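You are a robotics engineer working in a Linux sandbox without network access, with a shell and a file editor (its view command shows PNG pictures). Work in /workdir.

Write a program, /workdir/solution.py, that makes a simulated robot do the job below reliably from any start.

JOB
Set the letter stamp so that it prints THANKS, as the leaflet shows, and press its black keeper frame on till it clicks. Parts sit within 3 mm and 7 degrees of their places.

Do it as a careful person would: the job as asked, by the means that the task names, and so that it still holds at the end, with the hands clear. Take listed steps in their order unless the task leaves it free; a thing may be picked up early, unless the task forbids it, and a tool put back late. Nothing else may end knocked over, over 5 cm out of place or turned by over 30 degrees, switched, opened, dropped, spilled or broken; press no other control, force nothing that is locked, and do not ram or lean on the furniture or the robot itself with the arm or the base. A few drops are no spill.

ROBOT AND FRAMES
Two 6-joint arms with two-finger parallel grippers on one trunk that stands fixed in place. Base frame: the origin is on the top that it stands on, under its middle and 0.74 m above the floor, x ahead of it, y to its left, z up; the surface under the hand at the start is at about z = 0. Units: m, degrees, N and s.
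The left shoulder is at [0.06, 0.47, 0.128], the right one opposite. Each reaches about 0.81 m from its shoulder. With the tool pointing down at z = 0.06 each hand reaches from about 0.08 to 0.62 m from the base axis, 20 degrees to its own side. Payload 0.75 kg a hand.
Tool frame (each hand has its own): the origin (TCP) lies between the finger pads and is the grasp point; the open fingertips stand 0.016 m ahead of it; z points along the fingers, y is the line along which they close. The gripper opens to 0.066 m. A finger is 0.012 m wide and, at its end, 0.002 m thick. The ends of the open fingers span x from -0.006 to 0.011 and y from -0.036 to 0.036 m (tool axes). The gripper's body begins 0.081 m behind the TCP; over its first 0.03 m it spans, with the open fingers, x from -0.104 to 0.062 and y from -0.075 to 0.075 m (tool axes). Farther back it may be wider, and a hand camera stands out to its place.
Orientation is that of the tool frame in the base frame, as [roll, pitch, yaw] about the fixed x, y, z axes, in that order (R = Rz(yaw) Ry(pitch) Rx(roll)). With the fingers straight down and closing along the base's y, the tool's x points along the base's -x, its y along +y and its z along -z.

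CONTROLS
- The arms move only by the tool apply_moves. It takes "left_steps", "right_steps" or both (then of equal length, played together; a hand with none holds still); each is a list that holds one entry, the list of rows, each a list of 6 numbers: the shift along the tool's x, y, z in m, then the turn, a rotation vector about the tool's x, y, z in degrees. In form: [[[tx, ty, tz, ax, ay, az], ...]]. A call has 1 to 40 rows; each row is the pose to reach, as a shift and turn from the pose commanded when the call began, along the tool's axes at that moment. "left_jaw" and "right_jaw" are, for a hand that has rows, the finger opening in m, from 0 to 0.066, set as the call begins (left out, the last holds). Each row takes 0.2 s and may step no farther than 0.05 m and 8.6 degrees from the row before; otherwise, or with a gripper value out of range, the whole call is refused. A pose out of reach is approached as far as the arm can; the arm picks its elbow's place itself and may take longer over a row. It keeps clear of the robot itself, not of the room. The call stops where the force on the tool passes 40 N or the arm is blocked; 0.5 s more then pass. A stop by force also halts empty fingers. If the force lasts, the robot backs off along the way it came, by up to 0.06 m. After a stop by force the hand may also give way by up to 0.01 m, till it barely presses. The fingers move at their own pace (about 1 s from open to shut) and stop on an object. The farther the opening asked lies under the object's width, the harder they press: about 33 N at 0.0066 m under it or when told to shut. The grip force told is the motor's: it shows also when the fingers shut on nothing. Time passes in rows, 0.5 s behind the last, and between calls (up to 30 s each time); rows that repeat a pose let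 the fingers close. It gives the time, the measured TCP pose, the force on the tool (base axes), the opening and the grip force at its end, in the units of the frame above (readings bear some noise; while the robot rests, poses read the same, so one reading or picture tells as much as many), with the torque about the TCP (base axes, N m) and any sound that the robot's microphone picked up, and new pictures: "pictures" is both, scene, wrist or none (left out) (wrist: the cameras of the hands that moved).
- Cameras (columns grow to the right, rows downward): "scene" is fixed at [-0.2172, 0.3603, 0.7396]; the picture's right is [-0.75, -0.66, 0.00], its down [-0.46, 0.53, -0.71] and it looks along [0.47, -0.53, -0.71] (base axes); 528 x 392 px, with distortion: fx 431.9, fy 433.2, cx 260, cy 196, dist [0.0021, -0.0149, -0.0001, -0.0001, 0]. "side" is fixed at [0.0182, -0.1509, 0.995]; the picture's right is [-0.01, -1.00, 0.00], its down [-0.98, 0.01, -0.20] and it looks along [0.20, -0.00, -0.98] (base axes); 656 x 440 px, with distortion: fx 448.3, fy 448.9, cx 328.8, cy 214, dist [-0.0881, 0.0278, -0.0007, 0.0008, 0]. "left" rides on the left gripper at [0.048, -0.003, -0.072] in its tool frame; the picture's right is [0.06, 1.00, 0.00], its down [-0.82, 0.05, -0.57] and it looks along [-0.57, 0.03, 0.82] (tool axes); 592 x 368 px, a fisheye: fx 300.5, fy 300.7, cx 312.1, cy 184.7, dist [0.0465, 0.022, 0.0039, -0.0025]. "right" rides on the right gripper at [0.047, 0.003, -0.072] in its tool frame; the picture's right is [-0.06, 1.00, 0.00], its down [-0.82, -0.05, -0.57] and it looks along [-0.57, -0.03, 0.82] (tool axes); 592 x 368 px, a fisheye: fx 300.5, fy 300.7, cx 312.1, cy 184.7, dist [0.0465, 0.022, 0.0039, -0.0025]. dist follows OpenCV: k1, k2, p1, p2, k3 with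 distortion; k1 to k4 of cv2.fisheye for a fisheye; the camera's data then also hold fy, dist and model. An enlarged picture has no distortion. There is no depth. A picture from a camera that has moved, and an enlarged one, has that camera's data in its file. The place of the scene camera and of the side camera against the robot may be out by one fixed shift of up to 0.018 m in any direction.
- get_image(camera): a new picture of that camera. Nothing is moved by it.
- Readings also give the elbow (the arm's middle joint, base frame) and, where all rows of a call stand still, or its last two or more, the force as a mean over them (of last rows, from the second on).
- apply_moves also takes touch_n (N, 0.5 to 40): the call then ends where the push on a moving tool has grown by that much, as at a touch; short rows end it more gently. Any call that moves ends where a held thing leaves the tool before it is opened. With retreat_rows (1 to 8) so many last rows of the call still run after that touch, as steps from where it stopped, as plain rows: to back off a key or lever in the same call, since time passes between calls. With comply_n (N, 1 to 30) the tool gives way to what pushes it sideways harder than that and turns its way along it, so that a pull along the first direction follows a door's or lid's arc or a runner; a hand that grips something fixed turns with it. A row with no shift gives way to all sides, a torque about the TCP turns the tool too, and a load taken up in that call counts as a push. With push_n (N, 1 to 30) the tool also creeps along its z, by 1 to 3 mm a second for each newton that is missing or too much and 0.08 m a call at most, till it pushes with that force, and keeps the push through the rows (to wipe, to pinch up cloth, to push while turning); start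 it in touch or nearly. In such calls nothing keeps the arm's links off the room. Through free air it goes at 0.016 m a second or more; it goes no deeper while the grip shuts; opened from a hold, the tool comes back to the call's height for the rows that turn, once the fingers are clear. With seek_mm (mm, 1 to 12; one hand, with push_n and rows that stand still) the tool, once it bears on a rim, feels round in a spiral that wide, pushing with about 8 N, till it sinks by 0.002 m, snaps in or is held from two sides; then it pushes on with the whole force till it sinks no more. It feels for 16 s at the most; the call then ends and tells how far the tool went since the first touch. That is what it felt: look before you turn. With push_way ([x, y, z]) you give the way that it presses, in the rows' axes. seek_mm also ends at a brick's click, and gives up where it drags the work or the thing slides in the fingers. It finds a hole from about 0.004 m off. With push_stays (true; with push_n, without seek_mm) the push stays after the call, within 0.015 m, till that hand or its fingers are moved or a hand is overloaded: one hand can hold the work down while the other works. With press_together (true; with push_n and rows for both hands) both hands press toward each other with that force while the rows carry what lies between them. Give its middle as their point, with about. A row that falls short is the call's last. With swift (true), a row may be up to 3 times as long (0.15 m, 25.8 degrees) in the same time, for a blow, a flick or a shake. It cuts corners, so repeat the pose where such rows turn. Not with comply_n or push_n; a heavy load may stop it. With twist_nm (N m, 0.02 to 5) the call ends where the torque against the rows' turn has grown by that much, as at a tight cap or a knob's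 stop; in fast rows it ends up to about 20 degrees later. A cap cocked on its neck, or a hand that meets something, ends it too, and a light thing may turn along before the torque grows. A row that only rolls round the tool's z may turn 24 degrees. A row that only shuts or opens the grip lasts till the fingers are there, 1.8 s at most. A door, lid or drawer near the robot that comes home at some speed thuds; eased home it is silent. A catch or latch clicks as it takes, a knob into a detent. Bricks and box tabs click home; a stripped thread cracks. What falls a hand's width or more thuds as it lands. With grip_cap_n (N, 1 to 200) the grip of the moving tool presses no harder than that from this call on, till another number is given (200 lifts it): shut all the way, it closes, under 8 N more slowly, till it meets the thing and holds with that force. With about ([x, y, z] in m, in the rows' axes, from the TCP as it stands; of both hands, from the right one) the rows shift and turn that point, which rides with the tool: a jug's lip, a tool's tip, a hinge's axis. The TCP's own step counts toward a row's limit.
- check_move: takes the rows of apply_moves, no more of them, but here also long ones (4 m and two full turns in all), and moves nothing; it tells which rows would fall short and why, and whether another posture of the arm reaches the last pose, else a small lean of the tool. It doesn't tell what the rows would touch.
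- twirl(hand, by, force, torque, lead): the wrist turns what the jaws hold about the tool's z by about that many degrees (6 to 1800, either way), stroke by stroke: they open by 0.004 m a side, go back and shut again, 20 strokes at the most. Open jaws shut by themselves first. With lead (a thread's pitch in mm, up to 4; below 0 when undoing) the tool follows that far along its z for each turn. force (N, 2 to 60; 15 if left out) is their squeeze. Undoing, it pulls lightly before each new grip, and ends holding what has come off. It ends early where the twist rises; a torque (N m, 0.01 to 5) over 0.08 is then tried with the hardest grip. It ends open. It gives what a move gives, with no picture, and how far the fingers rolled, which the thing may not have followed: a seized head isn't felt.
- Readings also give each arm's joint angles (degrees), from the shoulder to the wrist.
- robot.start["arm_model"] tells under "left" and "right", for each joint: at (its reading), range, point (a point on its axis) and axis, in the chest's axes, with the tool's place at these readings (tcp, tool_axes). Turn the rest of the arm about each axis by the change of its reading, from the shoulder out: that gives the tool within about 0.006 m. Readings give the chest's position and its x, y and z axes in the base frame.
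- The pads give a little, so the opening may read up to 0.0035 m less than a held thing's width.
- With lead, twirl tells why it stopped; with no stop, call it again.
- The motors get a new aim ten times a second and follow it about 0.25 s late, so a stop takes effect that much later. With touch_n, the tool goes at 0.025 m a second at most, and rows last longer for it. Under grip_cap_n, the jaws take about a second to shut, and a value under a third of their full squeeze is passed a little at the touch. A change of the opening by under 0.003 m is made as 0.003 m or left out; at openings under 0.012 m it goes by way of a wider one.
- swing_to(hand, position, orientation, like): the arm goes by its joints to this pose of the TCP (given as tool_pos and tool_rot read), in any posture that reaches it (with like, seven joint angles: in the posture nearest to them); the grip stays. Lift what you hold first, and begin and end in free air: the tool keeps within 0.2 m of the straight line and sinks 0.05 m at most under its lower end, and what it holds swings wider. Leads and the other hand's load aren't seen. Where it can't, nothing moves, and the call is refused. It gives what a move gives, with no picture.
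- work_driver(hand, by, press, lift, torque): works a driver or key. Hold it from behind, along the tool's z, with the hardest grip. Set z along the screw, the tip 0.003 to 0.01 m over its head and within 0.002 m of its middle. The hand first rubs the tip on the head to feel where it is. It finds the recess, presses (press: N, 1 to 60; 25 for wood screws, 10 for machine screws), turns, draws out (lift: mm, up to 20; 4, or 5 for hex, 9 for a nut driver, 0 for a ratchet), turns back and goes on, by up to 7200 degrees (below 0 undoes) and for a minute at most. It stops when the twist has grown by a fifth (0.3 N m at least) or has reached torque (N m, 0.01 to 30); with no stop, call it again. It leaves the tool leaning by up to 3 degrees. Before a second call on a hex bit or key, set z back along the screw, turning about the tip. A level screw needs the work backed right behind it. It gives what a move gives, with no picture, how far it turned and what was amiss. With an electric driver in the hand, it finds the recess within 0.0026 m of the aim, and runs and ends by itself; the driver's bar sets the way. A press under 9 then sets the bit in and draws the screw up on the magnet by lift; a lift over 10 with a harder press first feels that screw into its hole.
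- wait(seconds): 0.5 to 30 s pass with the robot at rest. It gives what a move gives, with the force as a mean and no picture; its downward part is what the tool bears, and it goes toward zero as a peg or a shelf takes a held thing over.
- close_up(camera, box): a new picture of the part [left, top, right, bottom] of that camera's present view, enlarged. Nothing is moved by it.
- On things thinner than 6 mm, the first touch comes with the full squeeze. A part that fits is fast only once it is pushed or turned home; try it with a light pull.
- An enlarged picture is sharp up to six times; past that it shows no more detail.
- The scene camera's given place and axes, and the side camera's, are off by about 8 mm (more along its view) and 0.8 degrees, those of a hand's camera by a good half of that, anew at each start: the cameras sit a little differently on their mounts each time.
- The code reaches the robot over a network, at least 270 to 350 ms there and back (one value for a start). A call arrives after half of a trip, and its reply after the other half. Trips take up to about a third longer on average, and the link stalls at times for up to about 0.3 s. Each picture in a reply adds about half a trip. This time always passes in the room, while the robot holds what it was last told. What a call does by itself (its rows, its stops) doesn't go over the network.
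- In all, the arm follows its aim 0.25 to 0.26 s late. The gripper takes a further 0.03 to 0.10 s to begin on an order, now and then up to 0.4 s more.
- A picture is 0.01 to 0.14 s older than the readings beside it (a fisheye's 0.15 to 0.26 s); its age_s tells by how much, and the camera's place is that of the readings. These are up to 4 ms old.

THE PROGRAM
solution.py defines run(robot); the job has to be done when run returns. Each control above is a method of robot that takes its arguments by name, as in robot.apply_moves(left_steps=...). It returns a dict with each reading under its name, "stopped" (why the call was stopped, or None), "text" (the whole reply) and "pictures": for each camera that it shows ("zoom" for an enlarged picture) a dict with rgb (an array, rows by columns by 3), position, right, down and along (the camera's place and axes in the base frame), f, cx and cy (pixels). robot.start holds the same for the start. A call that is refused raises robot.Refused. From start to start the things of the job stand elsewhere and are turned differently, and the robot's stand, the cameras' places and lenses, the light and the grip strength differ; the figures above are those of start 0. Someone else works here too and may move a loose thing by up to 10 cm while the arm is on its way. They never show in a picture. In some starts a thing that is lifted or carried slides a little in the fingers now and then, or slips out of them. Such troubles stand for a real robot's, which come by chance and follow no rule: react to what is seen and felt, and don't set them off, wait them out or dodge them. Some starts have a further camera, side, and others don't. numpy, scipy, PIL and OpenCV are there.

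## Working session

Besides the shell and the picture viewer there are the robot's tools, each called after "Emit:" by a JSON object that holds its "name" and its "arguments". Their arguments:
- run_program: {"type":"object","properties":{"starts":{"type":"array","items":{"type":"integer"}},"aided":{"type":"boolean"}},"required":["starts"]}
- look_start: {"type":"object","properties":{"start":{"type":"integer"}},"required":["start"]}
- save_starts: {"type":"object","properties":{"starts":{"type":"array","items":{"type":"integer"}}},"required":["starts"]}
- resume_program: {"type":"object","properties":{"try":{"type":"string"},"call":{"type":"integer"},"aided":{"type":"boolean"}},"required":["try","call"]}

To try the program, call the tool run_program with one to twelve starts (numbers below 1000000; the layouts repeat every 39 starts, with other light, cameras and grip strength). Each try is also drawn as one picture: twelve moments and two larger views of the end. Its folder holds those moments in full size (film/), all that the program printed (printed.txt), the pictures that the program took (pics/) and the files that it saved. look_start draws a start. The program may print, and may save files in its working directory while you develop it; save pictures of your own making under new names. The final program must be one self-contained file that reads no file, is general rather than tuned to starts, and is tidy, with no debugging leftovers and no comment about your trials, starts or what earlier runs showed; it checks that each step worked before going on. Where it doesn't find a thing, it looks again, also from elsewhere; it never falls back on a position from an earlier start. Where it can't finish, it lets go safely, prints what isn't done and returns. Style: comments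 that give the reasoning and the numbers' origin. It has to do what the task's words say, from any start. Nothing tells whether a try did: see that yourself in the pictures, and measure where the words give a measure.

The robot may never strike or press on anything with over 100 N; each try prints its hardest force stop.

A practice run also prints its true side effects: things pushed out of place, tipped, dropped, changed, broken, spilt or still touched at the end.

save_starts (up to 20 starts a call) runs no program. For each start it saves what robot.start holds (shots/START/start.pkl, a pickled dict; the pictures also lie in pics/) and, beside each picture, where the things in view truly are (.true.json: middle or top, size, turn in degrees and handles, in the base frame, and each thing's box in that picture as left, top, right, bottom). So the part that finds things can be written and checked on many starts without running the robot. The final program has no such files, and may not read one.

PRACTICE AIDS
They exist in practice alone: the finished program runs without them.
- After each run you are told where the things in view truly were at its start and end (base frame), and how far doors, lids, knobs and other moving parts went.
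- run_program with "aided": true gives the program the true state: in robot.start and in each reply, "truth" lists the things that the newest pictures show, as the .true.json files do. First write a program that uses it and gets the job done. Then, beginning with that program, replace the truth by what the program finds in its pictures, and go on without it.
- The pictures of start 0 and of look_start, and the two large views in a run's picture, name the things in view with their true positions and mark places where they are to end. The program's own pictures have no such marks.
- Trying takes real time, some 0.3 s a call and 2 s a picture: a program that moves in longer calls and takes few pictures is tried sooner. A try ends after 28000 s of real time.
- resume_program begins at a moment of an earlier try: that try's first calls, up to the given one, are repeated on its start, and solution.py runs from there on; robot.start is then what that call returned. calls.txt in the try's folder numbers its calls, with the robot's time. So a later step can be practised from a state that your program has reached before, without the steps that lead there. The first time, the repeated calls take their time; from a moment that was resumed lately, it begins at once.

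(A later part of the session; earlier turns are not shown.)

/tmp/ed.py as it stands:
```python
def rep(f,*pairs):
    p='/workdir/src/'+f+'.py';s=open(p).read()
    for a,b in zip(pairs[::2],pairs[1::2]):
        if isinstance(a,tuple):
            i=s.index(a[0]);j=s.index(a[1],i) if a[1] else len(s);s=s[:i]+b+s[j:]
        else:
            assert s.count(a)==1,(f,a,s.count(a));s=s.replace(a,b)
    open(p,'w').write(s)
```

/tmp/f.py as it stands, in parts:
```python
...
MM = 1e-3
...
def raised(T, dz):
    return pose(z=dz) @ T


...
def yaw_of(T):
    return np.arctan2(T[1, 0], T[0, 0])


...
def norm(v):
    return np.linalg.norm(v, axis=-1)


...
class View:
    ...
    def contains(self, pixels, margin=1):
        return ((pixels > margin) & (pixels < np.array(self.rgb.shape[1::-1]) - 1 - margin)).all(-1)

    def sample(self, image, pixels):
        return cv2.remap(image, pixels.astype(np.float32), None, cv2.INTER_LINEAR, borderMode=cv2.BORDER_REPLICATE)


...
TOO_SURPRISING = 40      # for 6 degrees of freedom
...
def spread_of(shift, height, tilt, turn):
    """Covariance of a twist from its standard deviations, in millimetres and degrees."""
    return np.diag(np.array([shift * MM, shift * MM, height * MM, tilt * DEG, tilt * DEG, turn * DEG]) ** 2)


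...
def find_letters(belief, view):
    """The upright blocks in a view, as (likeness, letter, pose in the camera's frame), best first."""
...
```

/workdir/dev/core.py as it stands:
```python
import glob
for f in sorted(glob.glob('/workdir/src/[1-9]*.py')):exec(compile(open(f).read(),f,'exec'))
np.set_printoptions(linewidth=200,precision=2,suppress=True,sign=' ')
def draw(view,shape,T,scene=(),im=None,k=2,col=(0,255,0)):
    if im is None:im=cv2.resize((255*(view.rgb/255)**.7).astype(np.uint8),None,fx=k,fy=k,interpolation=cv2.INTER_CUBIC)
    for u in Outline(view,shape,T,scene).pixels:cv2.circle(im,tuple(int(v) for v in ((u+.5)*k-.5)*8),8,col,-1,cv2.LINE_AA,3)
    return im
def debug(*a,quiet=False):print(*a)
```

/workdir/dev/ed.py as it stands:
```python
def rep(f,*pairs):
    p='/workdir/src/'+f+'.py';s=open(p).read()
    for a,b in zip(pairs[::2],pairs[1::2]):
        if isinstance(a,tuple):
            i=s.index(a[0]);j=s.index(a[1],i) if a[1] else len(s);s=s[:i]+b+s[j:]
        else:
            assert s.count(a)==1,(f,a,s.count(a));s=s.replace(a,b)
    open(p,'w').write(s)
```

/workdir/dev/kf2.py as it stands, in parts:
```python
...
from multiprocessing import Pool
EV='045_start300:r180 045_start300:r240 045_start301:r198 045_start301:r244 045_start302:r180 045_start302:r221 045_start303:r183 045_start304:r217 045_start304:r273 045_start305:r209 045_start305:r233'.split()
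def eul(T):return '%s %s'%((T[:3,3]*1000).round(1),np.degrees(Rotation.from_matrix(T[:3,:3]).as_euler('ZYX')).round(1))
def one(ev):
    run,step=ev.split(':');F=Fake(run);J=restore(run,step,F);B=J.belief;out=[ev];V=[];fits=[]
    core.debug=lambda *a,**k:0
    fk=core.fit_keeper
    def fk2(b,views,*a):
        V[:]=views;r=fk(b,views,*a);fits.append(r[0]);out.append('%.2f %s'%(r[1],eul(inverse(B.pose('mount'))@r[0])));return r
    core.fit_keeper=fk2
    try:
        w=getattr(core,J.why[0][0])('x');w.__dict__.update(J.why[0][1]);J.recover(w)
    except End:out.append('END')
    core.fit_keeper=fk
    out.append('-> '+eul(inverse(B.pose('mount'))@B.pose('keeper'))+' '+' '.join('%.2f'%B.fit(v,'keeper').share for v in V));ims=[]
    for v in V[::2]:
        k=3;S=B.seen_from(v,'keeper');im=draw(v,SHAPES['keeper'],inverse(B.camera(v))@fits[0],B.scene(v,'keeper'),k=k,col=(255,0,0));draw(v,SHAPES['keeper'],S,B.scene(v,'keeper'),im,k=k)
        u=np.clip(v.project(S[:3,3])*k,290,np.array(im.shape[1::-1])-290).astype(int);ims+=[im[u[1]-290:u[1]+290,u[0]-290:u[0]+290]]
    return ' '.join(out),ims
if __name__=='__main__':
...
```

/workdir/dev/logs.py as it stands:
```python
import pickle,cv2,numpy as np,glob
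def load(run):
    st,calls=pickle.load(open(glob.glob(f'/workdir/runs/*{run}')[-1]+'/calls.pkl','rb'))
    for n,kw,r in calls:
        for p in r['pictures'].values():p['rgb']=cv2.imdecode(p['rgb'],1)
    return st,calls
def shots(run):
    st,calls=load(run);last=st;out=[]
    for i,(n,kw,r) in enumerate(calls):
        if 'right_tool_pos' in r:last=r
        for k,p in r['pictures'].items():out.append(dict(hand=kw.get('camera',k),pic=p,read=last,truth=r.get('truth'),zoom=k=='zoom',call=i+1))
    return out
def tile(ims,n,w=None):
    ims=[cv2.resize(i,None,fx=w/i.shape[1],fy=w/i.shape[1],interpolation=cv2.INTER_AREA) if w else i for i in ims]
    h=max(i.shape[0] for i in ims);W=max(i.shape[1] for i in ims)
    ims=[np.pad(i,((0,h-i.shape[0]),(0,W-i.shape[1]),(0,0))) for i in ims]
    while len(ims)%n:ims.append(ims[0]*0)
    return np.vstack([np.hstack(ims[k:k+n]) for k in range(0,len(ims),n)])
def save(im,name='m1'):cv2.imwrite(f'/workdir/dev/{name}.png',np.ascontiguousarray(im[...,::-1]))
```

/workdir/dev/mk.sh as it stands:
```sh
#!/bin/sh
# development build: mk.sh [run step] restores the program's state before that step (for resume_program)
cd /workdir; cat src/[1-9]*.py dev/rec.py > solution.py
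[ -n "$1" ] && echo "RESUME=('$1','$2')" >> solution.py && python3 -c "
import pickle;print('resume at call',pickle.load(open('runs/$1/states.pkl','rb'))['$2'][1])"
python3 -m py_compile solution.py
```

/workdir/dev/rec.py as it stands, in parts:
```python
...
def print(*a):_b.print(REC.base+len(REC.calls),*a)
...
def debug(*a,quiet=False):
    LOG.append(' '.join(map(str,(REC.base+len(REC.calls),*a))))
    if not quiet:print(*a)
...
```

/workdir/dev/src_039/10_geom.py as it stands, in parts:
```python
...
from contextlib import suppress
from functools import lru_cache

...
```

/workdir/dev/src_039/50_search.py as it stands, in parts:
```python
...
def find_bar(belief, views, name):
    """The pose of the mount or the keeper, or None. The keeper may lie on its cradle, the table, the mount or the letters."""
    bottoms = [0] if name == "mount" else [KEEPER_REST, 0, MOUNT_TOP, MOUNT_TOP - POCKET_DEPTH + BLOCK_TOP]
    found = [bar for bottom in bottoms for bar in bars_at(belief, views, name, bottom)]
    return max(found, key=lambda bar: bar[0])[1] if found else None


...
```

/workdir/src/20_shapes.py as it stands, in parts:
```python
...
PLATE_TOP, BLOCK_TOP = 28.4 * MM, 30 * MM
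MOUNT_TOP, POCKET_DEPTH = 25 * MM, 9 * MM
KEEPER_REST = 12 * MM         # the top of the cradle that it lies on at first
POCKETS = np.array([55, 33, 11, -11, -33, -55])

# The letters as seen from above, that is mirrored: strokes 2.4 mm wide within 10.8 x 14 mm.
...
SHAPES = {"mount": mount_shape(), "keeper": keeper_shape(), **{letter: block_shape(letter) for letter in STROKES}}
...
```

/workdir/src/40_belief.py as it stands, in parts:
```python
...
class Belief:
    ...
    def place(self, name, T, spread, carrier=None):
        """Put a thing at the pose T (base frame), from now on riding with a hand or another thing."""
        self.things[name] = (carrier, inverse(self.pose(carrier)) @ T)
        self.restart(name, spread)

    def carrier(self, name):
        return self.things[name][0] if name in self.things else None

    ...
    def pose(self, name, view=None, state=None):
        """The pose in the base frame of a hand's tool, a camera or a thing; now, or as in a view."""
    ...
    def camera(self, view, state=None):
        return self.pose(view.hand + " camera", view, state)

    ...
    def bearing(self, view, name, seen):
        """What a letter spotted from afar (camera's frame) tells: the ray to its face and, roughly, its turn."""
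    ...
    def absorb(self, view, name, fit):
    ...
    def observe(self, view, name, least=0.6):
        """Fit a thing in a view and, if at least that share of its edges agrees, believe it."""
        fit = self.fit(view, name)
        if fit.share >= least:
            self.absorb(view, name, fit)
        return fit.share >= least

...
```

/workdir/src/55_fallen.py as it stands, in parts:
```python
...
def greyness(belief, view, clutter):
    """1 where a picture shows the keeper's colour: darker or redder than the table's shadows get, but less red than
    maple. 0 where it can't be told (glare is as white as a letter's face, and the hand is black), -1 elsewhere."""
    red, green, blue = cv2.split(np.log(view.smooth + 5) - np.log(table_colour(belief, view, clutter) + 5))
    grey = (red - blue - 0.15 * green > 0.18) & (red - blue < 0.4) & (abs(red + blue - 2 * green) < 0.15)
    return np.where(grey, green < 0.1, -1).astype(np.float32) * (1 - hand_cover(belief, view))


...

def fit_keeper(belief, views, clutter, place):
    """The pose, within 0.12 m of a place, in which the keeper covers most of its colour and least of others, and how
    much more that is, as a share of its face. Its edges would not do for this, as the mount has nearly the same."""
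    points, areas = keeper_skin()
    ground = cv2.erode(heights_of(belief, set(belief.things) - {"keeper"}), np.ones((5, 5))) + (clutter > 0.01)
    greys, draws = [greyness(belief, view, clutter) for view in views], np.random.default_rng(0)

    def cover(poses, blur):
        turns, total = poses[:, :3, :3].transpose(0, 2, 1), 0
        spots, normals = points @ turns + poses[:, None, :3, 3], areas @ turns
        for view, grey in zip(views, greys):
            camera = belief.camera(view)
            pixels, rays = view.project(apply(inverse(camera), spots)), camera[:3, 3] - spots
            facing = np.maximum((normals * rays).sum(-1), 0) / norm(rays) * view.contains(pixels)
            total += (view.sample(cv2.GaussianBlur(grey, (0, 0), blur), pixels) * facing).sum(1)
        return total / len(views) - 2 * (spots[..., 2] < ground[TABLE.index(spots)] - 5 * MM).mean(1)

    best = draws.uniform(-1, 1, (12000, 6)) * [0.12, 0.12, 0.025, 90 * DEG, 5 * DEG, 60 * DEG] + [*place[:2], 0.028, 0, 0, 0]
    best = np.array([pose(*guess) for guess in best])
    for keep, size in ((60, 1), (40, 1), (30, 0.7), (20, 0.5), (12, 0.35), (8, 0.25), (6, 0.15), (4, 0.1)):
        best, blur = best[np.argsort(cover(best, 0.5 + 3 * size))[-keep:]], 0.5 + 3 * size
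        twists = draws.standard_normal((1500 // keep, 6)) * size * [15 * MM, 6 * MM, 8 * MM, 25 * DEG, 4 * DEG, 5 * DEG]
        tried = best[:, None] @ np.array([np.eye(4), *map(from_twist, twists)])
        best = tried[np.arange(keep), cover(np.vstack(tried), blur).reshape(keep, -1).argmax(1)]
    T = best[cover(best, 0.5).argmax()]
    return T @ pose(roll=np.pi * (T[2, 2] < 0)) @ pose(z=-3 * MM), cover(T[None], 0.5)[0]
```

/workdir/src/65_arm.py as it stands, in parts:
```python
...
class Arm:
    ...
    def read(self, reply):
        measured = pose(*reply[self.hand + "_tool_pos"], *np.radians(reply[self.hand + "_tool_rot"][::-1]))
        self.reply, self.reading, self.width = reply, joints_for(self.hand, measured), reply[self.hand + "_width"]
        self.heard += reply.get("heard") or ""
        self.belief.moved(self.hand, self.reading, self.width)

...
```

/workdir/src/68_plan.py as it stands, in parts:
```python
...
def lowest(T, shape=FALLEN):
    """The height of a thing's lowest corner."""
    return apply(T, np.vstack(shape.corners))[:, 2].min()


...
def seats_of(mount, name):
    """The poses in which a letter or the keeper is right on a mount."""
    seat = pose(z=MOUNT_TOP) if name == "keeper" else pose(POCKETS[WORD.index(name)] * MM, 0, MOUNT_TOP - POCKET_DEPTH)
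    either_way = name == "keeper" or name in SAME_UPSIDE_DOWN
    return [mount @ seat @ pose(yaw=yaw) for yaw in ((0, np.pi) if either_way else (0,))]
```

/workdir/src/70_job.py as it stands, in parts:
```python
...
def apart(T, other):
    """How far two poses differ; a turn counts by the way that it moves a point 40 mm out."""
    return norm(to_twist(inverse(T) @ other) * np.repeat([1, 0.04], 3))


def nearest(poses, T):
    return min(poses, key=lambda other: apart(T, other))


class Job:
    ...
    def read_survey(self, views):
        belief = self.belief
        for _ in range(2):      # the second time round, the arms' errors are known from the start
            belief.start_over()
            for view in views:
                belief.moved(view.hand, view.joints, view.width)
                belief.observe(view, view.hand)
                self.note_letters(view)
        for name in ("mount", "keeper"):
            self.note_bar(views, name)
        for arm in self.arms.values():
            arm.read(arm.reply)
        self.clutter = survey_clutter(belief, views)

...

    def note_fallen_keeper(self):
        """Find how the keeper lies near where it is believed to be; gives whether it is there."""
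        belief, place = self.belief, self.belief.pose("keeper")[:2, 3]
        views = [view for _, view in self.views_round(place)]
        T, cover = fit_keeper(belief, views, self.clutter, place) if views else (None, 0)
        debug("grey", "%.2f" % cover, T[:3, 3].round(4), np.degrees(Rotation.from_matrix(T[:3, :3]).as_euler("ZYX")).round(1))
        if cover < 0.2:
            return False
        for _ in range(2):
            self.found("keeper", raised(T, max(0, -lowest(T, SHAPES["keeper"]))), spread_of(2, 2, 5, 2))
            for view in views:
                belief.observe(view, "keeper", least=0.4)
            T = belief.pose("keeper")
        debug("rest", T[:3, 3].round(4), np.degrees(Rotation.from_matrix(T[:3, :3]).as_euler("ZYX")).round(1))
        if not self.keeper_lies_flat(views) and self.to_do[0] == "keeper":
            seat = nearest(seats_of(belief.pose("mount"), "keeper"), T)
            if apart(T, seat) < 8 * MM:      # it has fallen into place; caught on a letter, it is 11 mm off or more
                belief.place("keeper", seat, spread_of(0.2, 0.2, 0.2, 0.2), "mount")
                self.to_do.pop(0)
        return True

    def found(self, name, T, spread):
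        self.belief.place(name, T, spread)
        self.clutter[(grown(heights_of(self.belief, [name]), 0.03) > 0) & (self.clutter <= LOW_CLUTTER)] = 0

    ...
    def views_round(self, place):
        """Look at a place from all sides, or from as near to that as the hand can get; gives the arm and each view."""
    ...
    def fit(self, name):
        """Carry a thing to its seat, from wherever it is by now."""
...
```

View /workdir/dev/m1.png

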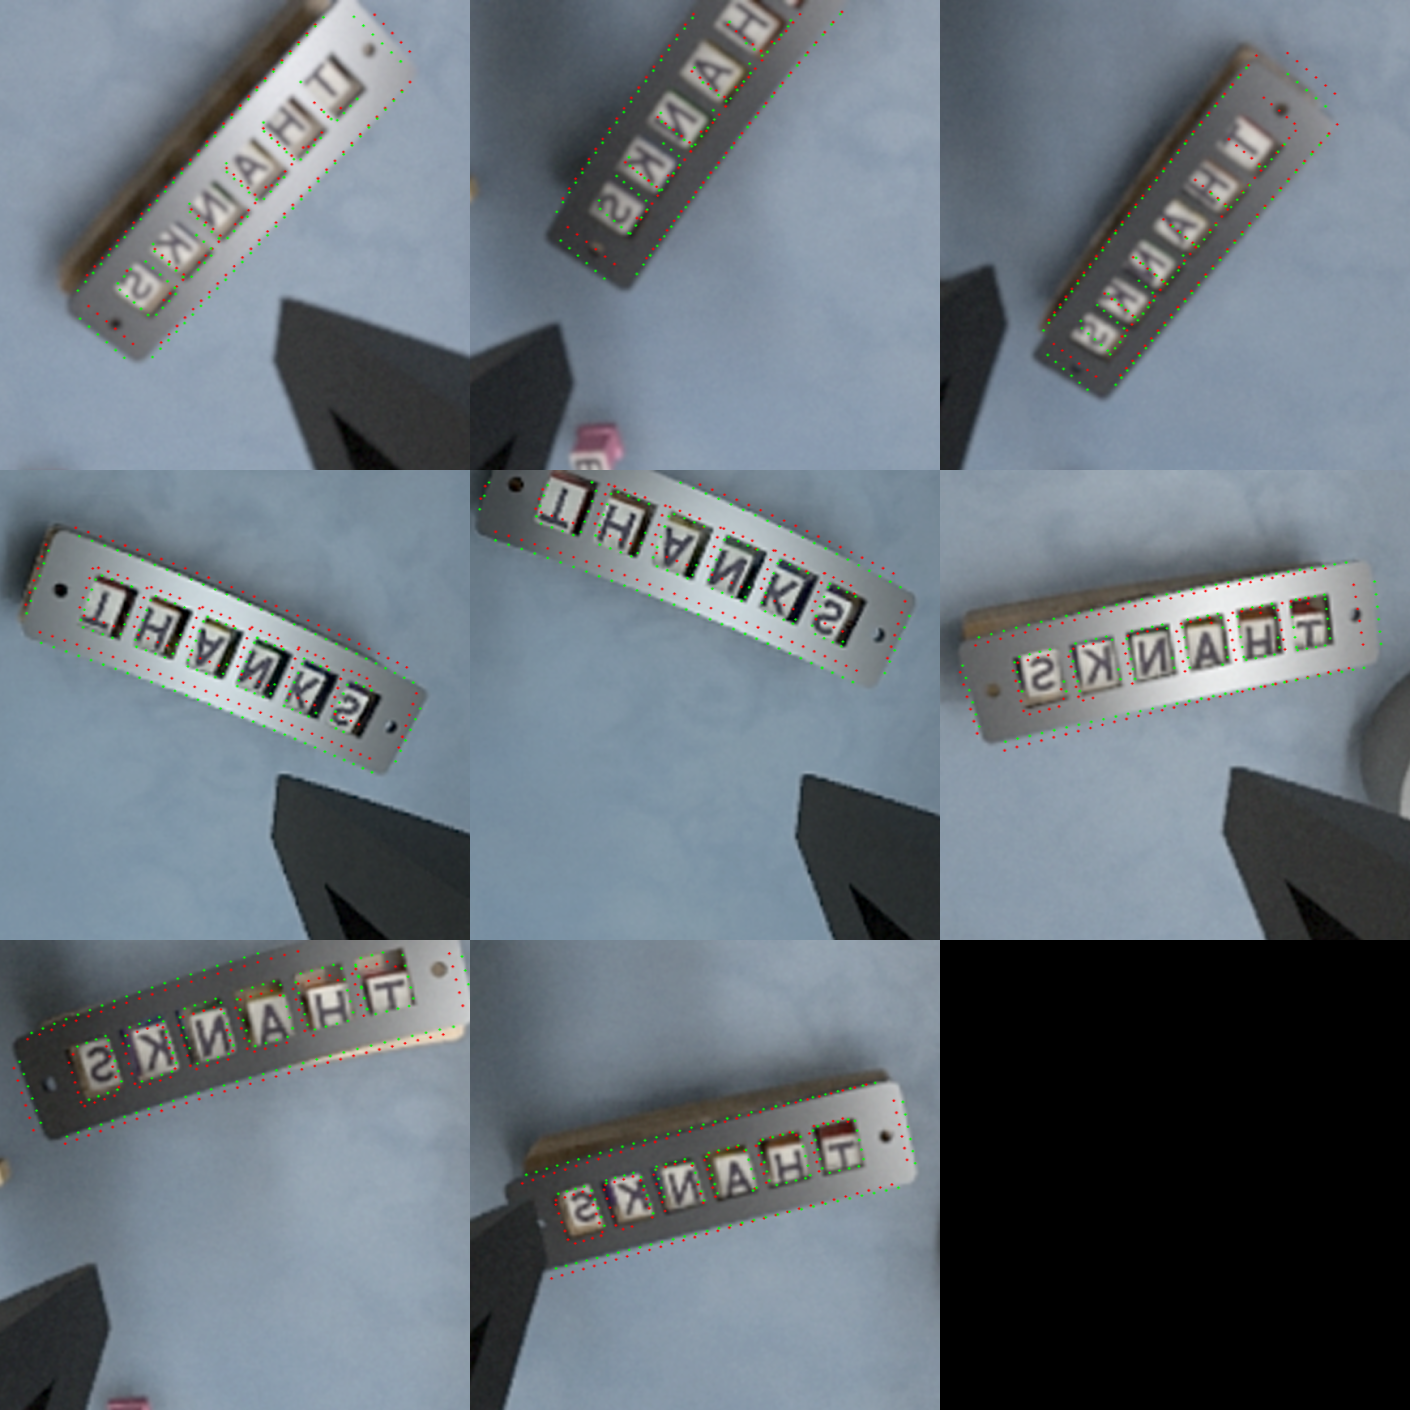

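```bash
cd /workdir/dev; python3 - <<'EOF'
from ed import rep
rep('55_fallen',
'''            facing = np.maximum((normals * rays).sum(-1), 0) / norm(rays) * view.contains(pixels)
            total += (view.sample(cv2.GaussianBlur(grey, (0, 0), blur), pixels) * facing).sum(1)
''','''            sizes = np.maximum((normals * rays).sum(-1), 0) * camera[2, 3] ** 2 / norm(rays) ** 3      # in the picture
            total += (view.sample(cv2.GaussianBlur(grey, (0, 0), blur), pixels) * view.contains(pixels) * sizes).sum(1)
''','np.where(grey, green < 0.1, -1)','np.where(grey, 1 - 0.5 * (green > 0.1), -1)')
rep('70_job',('        for _ in range(2):\n            self.found("keeper"','        debug("rest"'),
'''        ray = np.mean([belief.camera(view)[:3, 3] for view in views], 0) - T[:3, 3]
        guesses = [(raised(T, max(0, -lowest(T, SHAPES["keeper"]))), spread_of(2, 3, 5, 2))]
        guesses += [(pose(*T[:3, 3] + ray * (z - T[2, 3]) / ray[2], yaw_of(T)), spread_of(3, 1, 0.7, 2))
                    for z in KEEPER_BOTTOMS if abs(z - T[2, 3]) < 0.015]
        tries = [(fit_edges(deepcopy(belief), views, *guess), guess) for guess in guesses]
        debug("tries", ["%.0f: %.2f" % (g[0][2, 3] / MM, s) for s, g in tries])
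        fit_edges(belief, views, *max(tries, key=lambda tried: tried[0])[1])
        T = belief.pose("keeper")
        self.found("keeper", T, spread_of(2, 2, 3, 1))
''')
rep('55_fallen','def fit_keeper(','''def fit_edges(belief, views, T, spread):
    """Lay the keeper's edges on some views, from the pose T on; gives the share that agrees."""
    for _ in range(2):
        belief.place("keeper", T, spread)
        for view in views:
            belief.observe(view, "keeper", least=0.4)
        T = belief.pose("keeper")
    return np.mean([belief.fit(view, "keeper").share for view in views])


def fit_keeper(''')
rep('10_geom','from functools','from copy import deepcopy\nfrom functools')
rep('20_shapes','''KEEPER_REST = 12 * MM         # the top of the cradle that it lies on at first
''','''KEEPER_REST = 12 * MM         # the top of the cradle that it lies on at first
KEEPER_BOTTOMS = (KEEPER_REST, 0, MOUNT_TOP, MOUNT_TOP - POCKET_DEPTH + PLATE_TOP)      # or the table, mount or letters
''')
rep('50_search','''    """The pose of the mount or the keeper, or None. The keeper may lie on its cradle, the table, the mount or the letters."""
    bottoms = [0] if name == "mount" else [KEEPER_REST, 0, MOUNT_TOP, MOUNT_TOP - POCKET_DEPTH + BLOCK_TOP]
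''','''    """The pose of the mount or the keeper, if it lies level, or None."""
    bottoms = [0] if name == "mount" else KEEPER_BOTTOMS
''')
s=open('kf2.py').read()
s=s.replace("core.debug=lambda *a,**k:0","core.debug=lambda *a,**k:a[0]=='tries' and out.append(' '.join(a[1]))").replace("+' '+' '.join('%.2f'%B.fit(v,'keeper').share for v in V)","")
s=s.replace("045_start305:r233'","045_start305:r233 034_start184:r268 034_start162:r250'").replace('Pool(4)','Pool(2)')
open('kf2.py','w').write(s)
EOF
python3 kf2.py 3 5 8 9 0 1 2 4 6 7 10
```

```text
start301:r244 0.90 [ 4.9 -1.2 46.7] [179.7  -1.4  -6.6] 47: 0.76 44: 0.76 -> [ 2.2 -1.5 45.9] [-179.6    0.1   -3.5]
start302:r221 0.79 [ 0.7 -4.4 52.4] [-1.1 -3.3 16.6] 53: 0.86 44: 0.79 -> [-0.2 -0.5 47.3] [  0.2   1.4  12.2]
start304:r273 0.91 [  0.1   5.7  49. ] [-175.7    0.9   -2.3] 49: 0.76 44: 0.78 -> [  0.3   7.   44.6] [-176.3   -0.6    1.4]
start305:r209 1.01 [-3.1  2.1 43.7] [ -0.    0.8 -19. ] 44: 0.82 44: 0.76 -> [-0.2  1.  41.5] [ 0.1  0.9 -5. ]
start300:r180 0.47 [  5.  -34.   14.4] [179.9  -0.2 -48.4] 16: 0.94 12: 0.59 0: 0.43 25: 0.36 -> [  5.  -32.1  13. ] [-179.7    0.1  -41.5]
start300:r240 0.71 [-115.3  -57.3    0.3] [161.4  -0.7  10.1] 5: 0.91 12: 0.92 0: 0.91 -> [-113.7  -57.9   11.5] [ 161.5    0.1    0.1]
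start301:r198 0.65 [  4.3 -58.1  -0.7] [-179.1    0.7    8.8] 4: 0.74 12: 0.49 -0: 0.50 -> [ -0.3 -59.4   3.3] [-179.4   -0.6    7.9]
start302:r180 0.76 [  2.2  46.9   6.4] [ 1.5  1.3 -1.1] 7: 0.82 12: 0.80 0: 0.81 -> [ 1.1 49.8 -0.5] [ 0.5  0.2 -0. ]
start303:r183 0.60 [-2.7 48.8  9.3] [-2.9  1.2 44.8] 16: 0.85 12: 0.67 0: 0.64 -> [-1.3 47.8 10.3] [-3.9 -0.2 22.1]
start304:r217 0.75 [  3.1  59.1   3.3] [179.3  -1.2  16.7] 8: 0.78 12: 0.88 0: 0.88 -> [  3.   59.5   0.5] [179.5   0.1  -0. ]
start305:r233 0.73 [ -7.4 -55.5  -1.2] [-0.3  0.7  5.7] 3: 0.93 12: 0.93 0: 0.93 -> [ -7.2 -55.1  -0.2] [ 0.2 -0.1  0.1]
```

```bash
cd /workdir/dev; python3 - <<'EOF'
from ed import rep
rep('70_job','''        T, cover = fit_keeper(''','''        for view in views:
            self.take_bearings(view)
        T, cover = fit_keeper(''',
('        guesses += [(pose','        tries ='),'''        z = min(KEEPER_BOTTOMS, key=lambda z: abs(z - T[2, 3]))
        guesses += [(pose(*T[:3, 3] + ray * (z - T[2, 3]) / ray[2], yaw_of(T)), spread_of(3, 1, 0.7, 2))]
''',
'''    def note_fallen_keeper(self):''','''    def take_bearings(self, view):
        """Correct an arm's errors by the letters that are set."""
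        belief = self.belief
        for _, letter, seen in find_letters(belief, view):
            if belief.carrier(letter) == "mount":
                fit = min((belief.bearing(view, letter, seen @ pose(yaw=yaw)) for yaw in (0, np.pi)), key=lambda fit: fit.surprise)
                debug("bearing", letter, "%.0f" % fit.surprise)
                if fit.surprise < TOO_SURPRISING:
                    belief.absorb(view, letter, fit)

    def note_fallen_keeper(self):''')
s=open('kf2.py').read()
s=s.replace("a[0]=='tries' and out.append(' '.join(a[1]))","out.append(' '.join(a[1])) if a[0]=='tries' else a[0]=='bearing' and BS.append(a[1]+a[2])").replace("V=[];","V=[];BS=[];").replace("    return ' '.join(out),ims","    return ' '.join(out)+'\\n      '+' '.join(BS),ims")
open('kf2.py','w').write(s)
EOF
python3 kf2.py 2 4 7 3 5 8 9 0 1 6 10
```

```text
start301:r198 0.67 [  2.9 -58.6   0.8] [-179.1    0.1   12.2] 5: 0.72 0: 0.71 -> [  2.8 -59.8   2.1] [-179.3   -0.     8.2]
      K0 A0 N0 H0 T0 S0 A1 K0 S0 N1 A1 N0 K1 S1 T2 A1 H1 K1 N0 S0 A1 H0 T0 K0 A0 H0 T0 K0 S0 N1
start302:r180 0.76 [  0.8  47.9   5.4] [ 1.4  1.1  8.8] 6: 0.79 12: 0.81 -> [  0.6  49.1  10.8] [ 0.5  0.3  0. ]
      H2 S0 S0 T0
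start304:r217 0.74 [  1.6  57.8   3.1] [179.1  -2.   -1.4] 4: 0.88 0: 0.88 -> [  1.9  57.8   0.7] [ 179.5    0.1    0. ]
      N1 K0 A0 S3 T28852 A0 K0 N0 T0 H1 S3 H0 T0 A0 K1 N0 S0 T0 A1 H1 N3 T1 A1 N0 H1 K1 S2 K1 N0 H1 A0 T1 S2 T41539
start301:r244 0.90 [ 3.6 -1.  47.5] [179.6  -2.4  -8.9] 48: 0.75 44: 0.76 -> [ 1.5 -1.9 44.6] [-179.7   -0.    -0.9]
      K1 A0 N1 K0 H1 A0 N0 K1 T1 H0 K0 A1 T0 A0 A1
start302:r221 0.79 [-0.7 -4.1 51.8] [-0.7 -2.5 17.6] 53: 0.85 44: 0.79 -> [-1.6 -1.5 47.4] [  0.4   1.3  12. ]
      T2 T0 H1 T0 H0
start304:r273 0.91 [-0.7  4.3 48.9] [-175.9    0.6   -2. ] 49: 0.70 44: 0.73 -> [-1.7  3.4 45. ] [-176.2   -0.3    1.9]
      S1 K0 S0 K0 N0 K1 K1 K0 S0 T30945
start305:r209 1.00 [-3.3  3.3 44.3] [  0.1   0.6 -11.9] 44: 0.74 44: 0.76 -> [  1.    3.4  44. ] [ 0.3  0.8 -1. ]
      H0 T8 T3 K5 T6 T4 T2 A1
start300:r180 0.47 [  4.6 -34.7  15.6] [179.9  -0.  -48. ] 16: 0.94 12: 0.48 -> [  3.8 -33.4  14.3] [-179.7   -0.1  -41.4]
      N1 K0 A0 H0 S1 K1 S0 N0 N1 K0 S1 A0 N0 K1 H1 T1 S1 A1 H1 K2 T0 N1 S0 T0 A0 H0 K0 N0 S1
start300:r240 0.71 [-117.4  -59.4    0.8] [ 161.8    0.    13.4] 5: 0.90 0: 0.92 -> [-116.3  -59.6    0.2] [ 161.5    0.1    0.2]
      K2 S0 K1 S1
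start303:r183 0.61 [-1.6 48.8  9. ] [-2.7  0.1 49.4] 16: 0.84 12: 0.66 -> [-1.3 47.8  9. ] [-3.9 -0.1 22.1]
      T1 K0 A0 H0 T0 N0 H0 A0 T0 N0 N1 H0 T0 A0 K0 S0 A0 K0 T0 N0 S0 H0 K1 T1 S1
start305:r233 0.74 [ -5.3 -54.2   0.4] [ 0.2 -0.2  5.4] 2: 0.93 0: 0.92 -> [ -5.8 -54.4  -0.1] [ 0.2 -0.1  0.1]
      T1 H1 H0 T0 K1 S0 A1 N1 H0 K0 T1 S0 T10390 K0 H0 A0 T0 S0 N2 A1 T0 H0 K1 S0 N1
```

View /workdir/dev/m1.png

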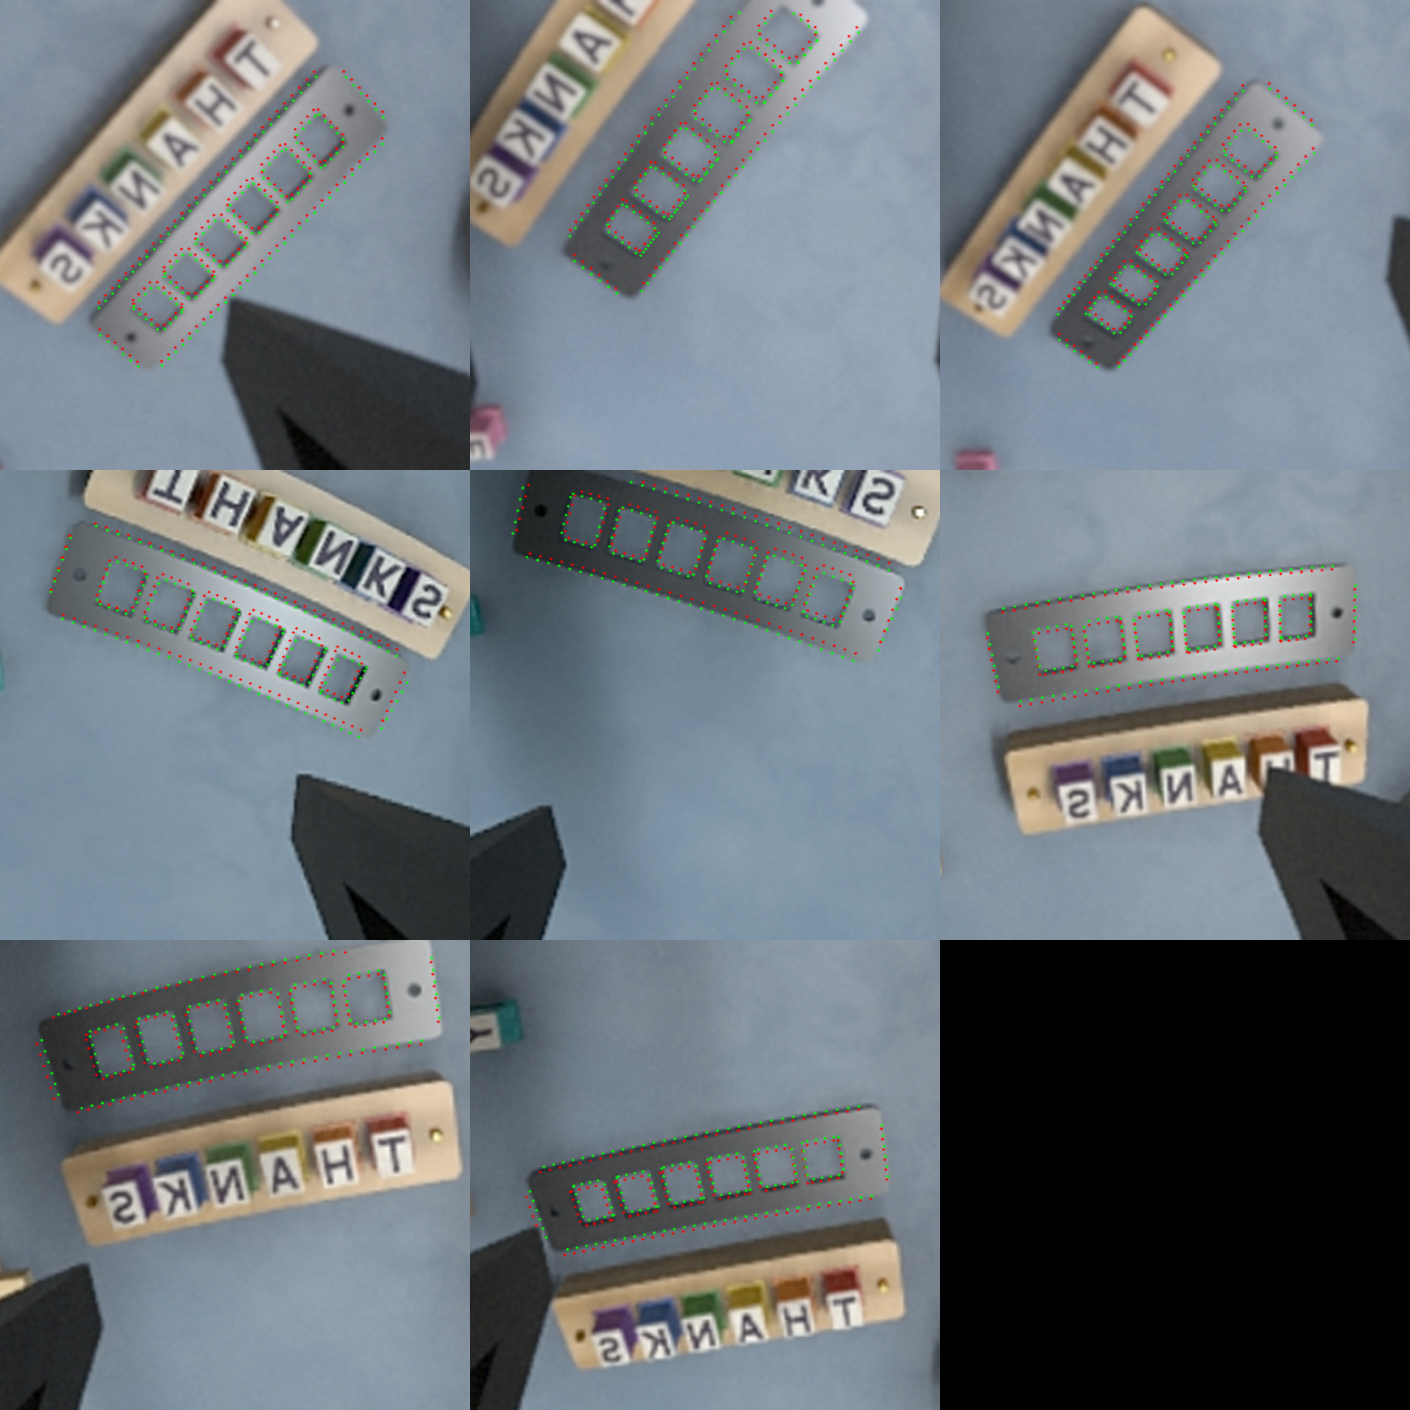

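```bash
cd /workdir/dev; python3 - <<'EOF'
from ed import rep
rep('70_job',('    def take_bearings(','    def found('),
'''    def note_fallen_keeper(self):
        """Find how the keeper lies near where it is believed to be; gives whether it is there."""
        belief, place = self.belief, self.belief.pose("keeper")[:2, 3]
        views = [view for _, view in self.views_round(place)]
        T, cover = fit_keeper(belief, views, self.clutter, place) if views else (None, 0)
        debug("grey", "%.2f" % cover, T[:3, 3].round(4), np.degrees(Rotation.from_matrix(T[:3, :3]).as_euler("ZYX")).round(1))
        if cover < 0.2:      # leaning steeply, it still reaches 0.45
            return False
        T = keeper_rest(belief, views, T)
        self.found("keeper", T, spread_of(2, 2, 3, 1))
        debug("rest", T[:3, 3].round(4), np.degrees(Rotation.from_matrix(T[:3, :3]).as_euler("ZYX")).round(1))
        if self.to_do[0] == "keeper":
            seat = nearest(seats_of(belief.pose("mount"), "keeper"), T)
            if apart(T, seat) < 8 * MM:      # it has fallen into place; caught on a letter, it is 11 mm off or more
                belief.place("keeper", seat, spread_of(0.2, 0.2, 0.2, 0.2), "mount")
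                self.to_do.pop(0)
        return True

''')
rep('55_fallen',('def fit_edges(','def fit_keeper('),'')
s=open('/workdir/src/55_fallen.py').read()
s+='''

def keeper_rest(belief, views, rough):
    """The keeper's pose by its edges, from a rough one. From above, a slight tilt can't be
    told from none, so it lies level on something unless clearly more edges agree otherwise."""
    def refined(T, spread):
        trial = deepcopy(belief)
        for _ in range(2):
            trial.place("keeper", T, spread)
            for view in views:
                trial.observe(view, "keeper", least=0.4)
            T = trial.pose("keeper")
        return T, np.mean([trial.fit(view, "keeper").share for view in views])

    ray = np.mean([belief.camera(view)[:3, 3] for view in views], 0) - rough[:3, 3]
    drop = min((z - rough[2, 3] for z in KEEPER_BOTTOMS), key=lambda dz: abs(dz + 1.5 * MM))      # it seems a little high
    level, level_share = refined(pose(*rough[:3, 3] + ray * drop / ray[2], yaw_of(rough)), spread_of(3, 0.3, 0.3, 2))
    tilted, share = refined(raised(rough, max(0, -lowest(rough, SHAPES["keeper"]))), spread_of(2, 3, 5, 2))
    debug("tries", ["%.2f" % level_share, "%.2f" % share], quiet=True)
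    return tilted if share > level_share + 0.05 else level
'''
open('/workdir/src/55_fallen.py','w').write(s)
s=open('kf2.py').read()
s=s.replace("+'\\n      '+' '.join(BS)","")
open('kf2.py','w').write(s)
EOF
python3 kf2.py 2 4 7 3 5 8 9 0 1 6 10; python3 kf.py 034_start184 r268 268 285 034_start162 r250 250 267
```

```text
start301:r198 0.65 [  4.3 -58.1  -0.7] [-179.1    0.7    8.8] 0.50 0.74 -> [ -0.5 -59.7   3.2] [-179.3   -0.6    7.8]
start302:r180 0.76 [  2.2  46.9   6.4] [ 1.5  1.3 -1.1] 0.81 0.82 -> [ 0.9 49.8 -0.6] [ 0.5  0.3 -0.1]
start304:r217 0.75 [  3.1  59.1   3.3] [179.3  -1.2  16.7] 0.88 0.78 -> [  3.   59.5   0.4] [179.5  -0.   -0.4]
start301:r244 0.90 [ 4.9 -1.2 46.7] [179.7  -1.4  -6.6] 0.76 0.76 -> [ 1.3 -2.  44.4] [-179.6   -0.    -0.1]
start302:r221 0.79 [ 0.7 -4.4 52.4] [-1.1 -3.3 16.6] 0.81 0.86 -> [-0.5 -1.  43.8] [ 0.  -0.4  0.2]
start304:r273 0.91 [  0.1   5.7  49. ] [-175.7    0.9   -2.3] 0.78 0.76 -> [  0.6   7.6  44.7] [-176.2   -0.4    0.2]
start305:r209 1.01 [-3.1  2.1 43.7] [ -0.    0.8 -19. ] 0.76 0.82 -> [-0.3  0.9 41.5] [ 0.1  0.9 -5. ]
start300:r180 0.47 [  5.  -34.   14.4] [179.9  -0.2 -48.4] 0.59 0.94 -> [  5.1 -32.1  13. ] [-179.7    0.1  -41.5]
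start300:r240 0.71 [-115.3  -57.3    0.3] [161.4  -0.7  10.1] 0.91 0.91 -> [-115.9  -58.1    0.1] [161.4   0.1  -0.1]
start303:r183 0.60 [-2.7 48.8  9.3] [-2.9  1.2 44.8] 0.59 0.85 -> [-1.5 47.9 10.3] [-3.8 -0.3 22.1]
start305:r233 0.73 [ -7.4 -55.5  -1.2] [-0.3  0.7  5.7] 0.93 0.93 -> [ -7.2 -55.1  -0.2] [ 0.2 -0.2  0.2]
034_start184 r268 6 cover 0.45 [ 210.9    7.5   12.7] [ 49.    0.9 -50.3] 5.0s
    [ 0.93  0.66  0.98  0.97  0.86  0.81] [ 212.4    3.1   10.5] [ 49.4   0.1 -44.1]
    [ 0.92  0.74  0.96  0.96  0.86  0.8 ] [ 212.5    2.8   10. ] [ 49.4   0.1 -44.1]
034_start162 r250 6 cover 0.72 [157.2 -49.6  26.3] [-69.3   0.8  10.5] 4.2s
    [ 0.97  0.92  0.9   0.81  0.89  0.89] [156.4 -50.9  25.7] [-70.    0.8  -0.4]
    [ 0.99  0.97  0.86  0.8   0.9   0.87] [156.1 -51.3  25.8] [-70.    0.7  -1.5]
```

```bash
cd /workdir; grep -n "left the tool" runs/0[2-4]*/printed.txt | grep "stopped in row" | grep -v "#" | cut -c1-110; python3 - <<'EOF'
import sys;sys.path.insert(0,'dev')
from logs import *
import numpy as np
np.set_printoptions(precision=3,suppress=True,linewidth=200)
for run,n in(('045_start304',272),('045_start300',239)):
    st,C=load(run)
    for i in range(n-9,n):
        m,k,r=C[i];h='right'
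        print(run,i+1,m,len(k.get(h+'_steps',[[]])[0]),k.get(h+'_jaw'),r.get('clock'),r.get(h+'_tool_pos'),r.get(h+'_width'),r.get(h+'_grip_force'),r.get('stopped'))
EOF
```

```text
runs/021_start144/printed.txt:3:161 keeper: stopped in row 34 (right hand): the held thing left the tool; the 
runs/026_start154/printed.txt:10:977 T: stopped in row 7 (right hand): the held thing left the tool; the comma
runs/034_start184/printed.txt:23:308 keeper: stopped in row 31 (right hand): the held thing left the tool; the
runs/043_start41167/printed.txt:1:keeper: stopped in row 6 (right hand): the held thing left the tool; the com
runs/045_start300/printed.txt:16:240 keeper: stopped in row 11 (right hand): the held thing left the tool; the
runs/045_start304/printed.txt:19:273 keeper: stopped in row 6 (right hand): the held thing left the tool; the 
045_start304 264 apply_moves 1 0.0 643.2 [0.1539, -0.1653, 0.0172] 0.0409 33.1 None
045_start304 265 apply_moves 4 None 644.8 [0.1536, -0.1672, 0.0358] 0.0409 33.2 None
045_start304 266 apply_moves 40 None 653.6 [0.1654, -0.1177, 0.0908] 0.0409 32.3 None
045_start304 267 apply_moves 4 None 655.2 [0.1662, -0.1156, 0.0916] 0.0409 32.4 None
045_start304 268 apply_moves 1 None 656.2 [0.1663, -0.1155, 0.0916] 0.0409 32.3 None
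045_start304 269 close_up 0 None None None None None None
045_start304 270 apply_moves 13 None 661.2 [0.1591, -0.0646, 0.062] 0.0409 33.3 None
045_start304 271 apply_moves 12 None 664.4 [0.161, -0.0616, 0.0626] 0.0409 32.8 None
045_start304 272 apply_moves 12 None 667.6 [0.1613, -0.0629, 0.0626] 0.0409 33.0 None
045_start300 231 apply_moves 3 None 578.1 [0.1508, -0.0563, 0.0175] 0.0035 33.0 None
045_start300 232 apply_moves 1 0.016 579.3 [0.1469, -0.0558, 0.0177] 0.0154 0.1 None
045_start300 233 apply_moves 5 None 581.1 [0.1507, -0.0542, 0.0501] 0.0156 0.0 None
045_start300 234 apply_moves 28 0.053000000000000005 587.6 [0.1454, -0.0493, 0.0927] 0.0526 0.2 None
045_start300 235 apply_moves 1 None 588.7 [0.1455, -0.049, 0.0928] 0.0526 0.1 None
045_start300 236 apply_moves 12 None 592.2 [0.1489, -0.0523, 0.0176] 0.0526 0.3 None
045_start300 237 apply_moves 12 None 595.5 [0.1499, -0.0505, 0.0179] 0.0526 0.1 None
045_start300 238 apply_moves 1 0.0 597.6 [0.1497, -0.051, 0.0178] 0.0407 32.8 None
045_start300 239 apply_moves 4 None 599.3 [0.1497, -0.052, 0.0393] 0.0407 32.9 None
```

```bash
cd /workdir; sh dev/mk.sh 045_start301 r244
```

```text
resume at call 244
```

Emit:
{"name": "resume_program", "arguments": {"try": "045_start301", "call": 244}}

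```text
start 301: the program ran to its end; ended at 838 s after 100 calls; force stops 0; side effects: none; picture: runs/046_start301/film.png
truly, at the start (base frame, m): maple stamp mount middle [0.221, -0.036, 0.016], turned 49.0 degrees; red letter block middle [0.321, 0.063, 0.015], turned -65.0 degrees; orange letter block middle [0.43, -0.138, 0.015], turned -139.0 degrees; yellow letter block middle [0.346, 0.113, 0.015], turned 169.0 degrees; green letter block middle [0.347, -0.203, 0.015], turned -153.0 degrees; blue letter block middle [0.417, 0.045, 0.015], turned -7.0 degrees; purple letter block middle [0.171, -0.162, 0.015], turned -79.0 degrees; black keeper frame middle [0.36, -0.06, 0.015], turned -90.0 degrees; treats chalkboard middle [0.375, 0.37, 0.072], turned -90.0 degrees; terrazzo sign foot middle [0.28, 0.54, 0.016], turned -90.0 degrees; teal letter block middle [0.303, -0.2, 0.015], turned -90.0 degrees; white ball finial middle [0.245, 0.38, 0.011], turned -90.0 degrees; leaflet middle [0.594, 0.63, 0.133], turned -90.0 degrees; grooved post middle [0.317, 0.725, 0.08], turned 0.0 degrees; white ball finial middle [0.245, 0.322, 0.011], turned -90.0 degrees; grooved post middle [0.253, 0.725, 0.08], turned 0.0 degrees
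truly, at the end (base frame, m): maple stamp mount middle [0.221, -0.038, 0.016], turned 48.0 degrees; red letter block middle [0.184, -0.079, 0.031], turned -132.0 degrees; orange letter block middle [0.199, -0.063, 0.031], turned -132.0 degrees; yellow letter block middle [0.213, -0.046, 0.031], turned -132.0 degrees; green letter block middle [0.228, -0.03, 0.031], turned -132.0 degrees; blue letter block middle [0.243, -0.014, 0.031], turned -132.0 degrees; purple letter block middle [0.257, 0.003, 0.031], turned -132.0 degrees; black keeper frame middle [0.221, -0.039, 0.028], turned 48.0 degrees; treats chalkboard middle [0.375, 0.37, 0.072], turned -90.0 degrees; white ball finial middle [0.245, 0.38, 0.011], turned -90.0 degrees; white ball finial middle [0.245, 0.322, 0.011], turned -90.0 degrees; terrazzo sign foot middle [0.28, 0.54, 0.016], turned -90.0 degrees; teal letter block middle [0.303, -0.2, 0.015], turned -90.0 degrees; pink letter block middle [0.303, 0.14, 0.015], turned -90.0 degrees; grooved post middle [0.317, 0.725, 0.08], turned 0.0 degrees; grooved post middle [0.253, 0.725, 0.08], turned 0.0 degrees
259 grey 0.89 [ 0.2169 -0.036   0.0454] [ 48.9  -2.6 -10.1]
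259 rest [ 0.2184 -0.032   0.0445] [49.1 -0.2 -0.4]
307 pressed right 0.004 37 [1.0, 2.7, 37.2]
323 pressed right 0.048 37 [0.6, 1.0, 35.2]
340 pressed right -0.04 41 [-4.3, -10.9, 35.1]
342 Stopped, as the keeper would not click. Not done: click.
```

```bash
cd /workdir; sh dev/mk.sh; echo "NEAR_DROPS=(.006,.03,2)" >> solution.py
```

```text
(no output)
```

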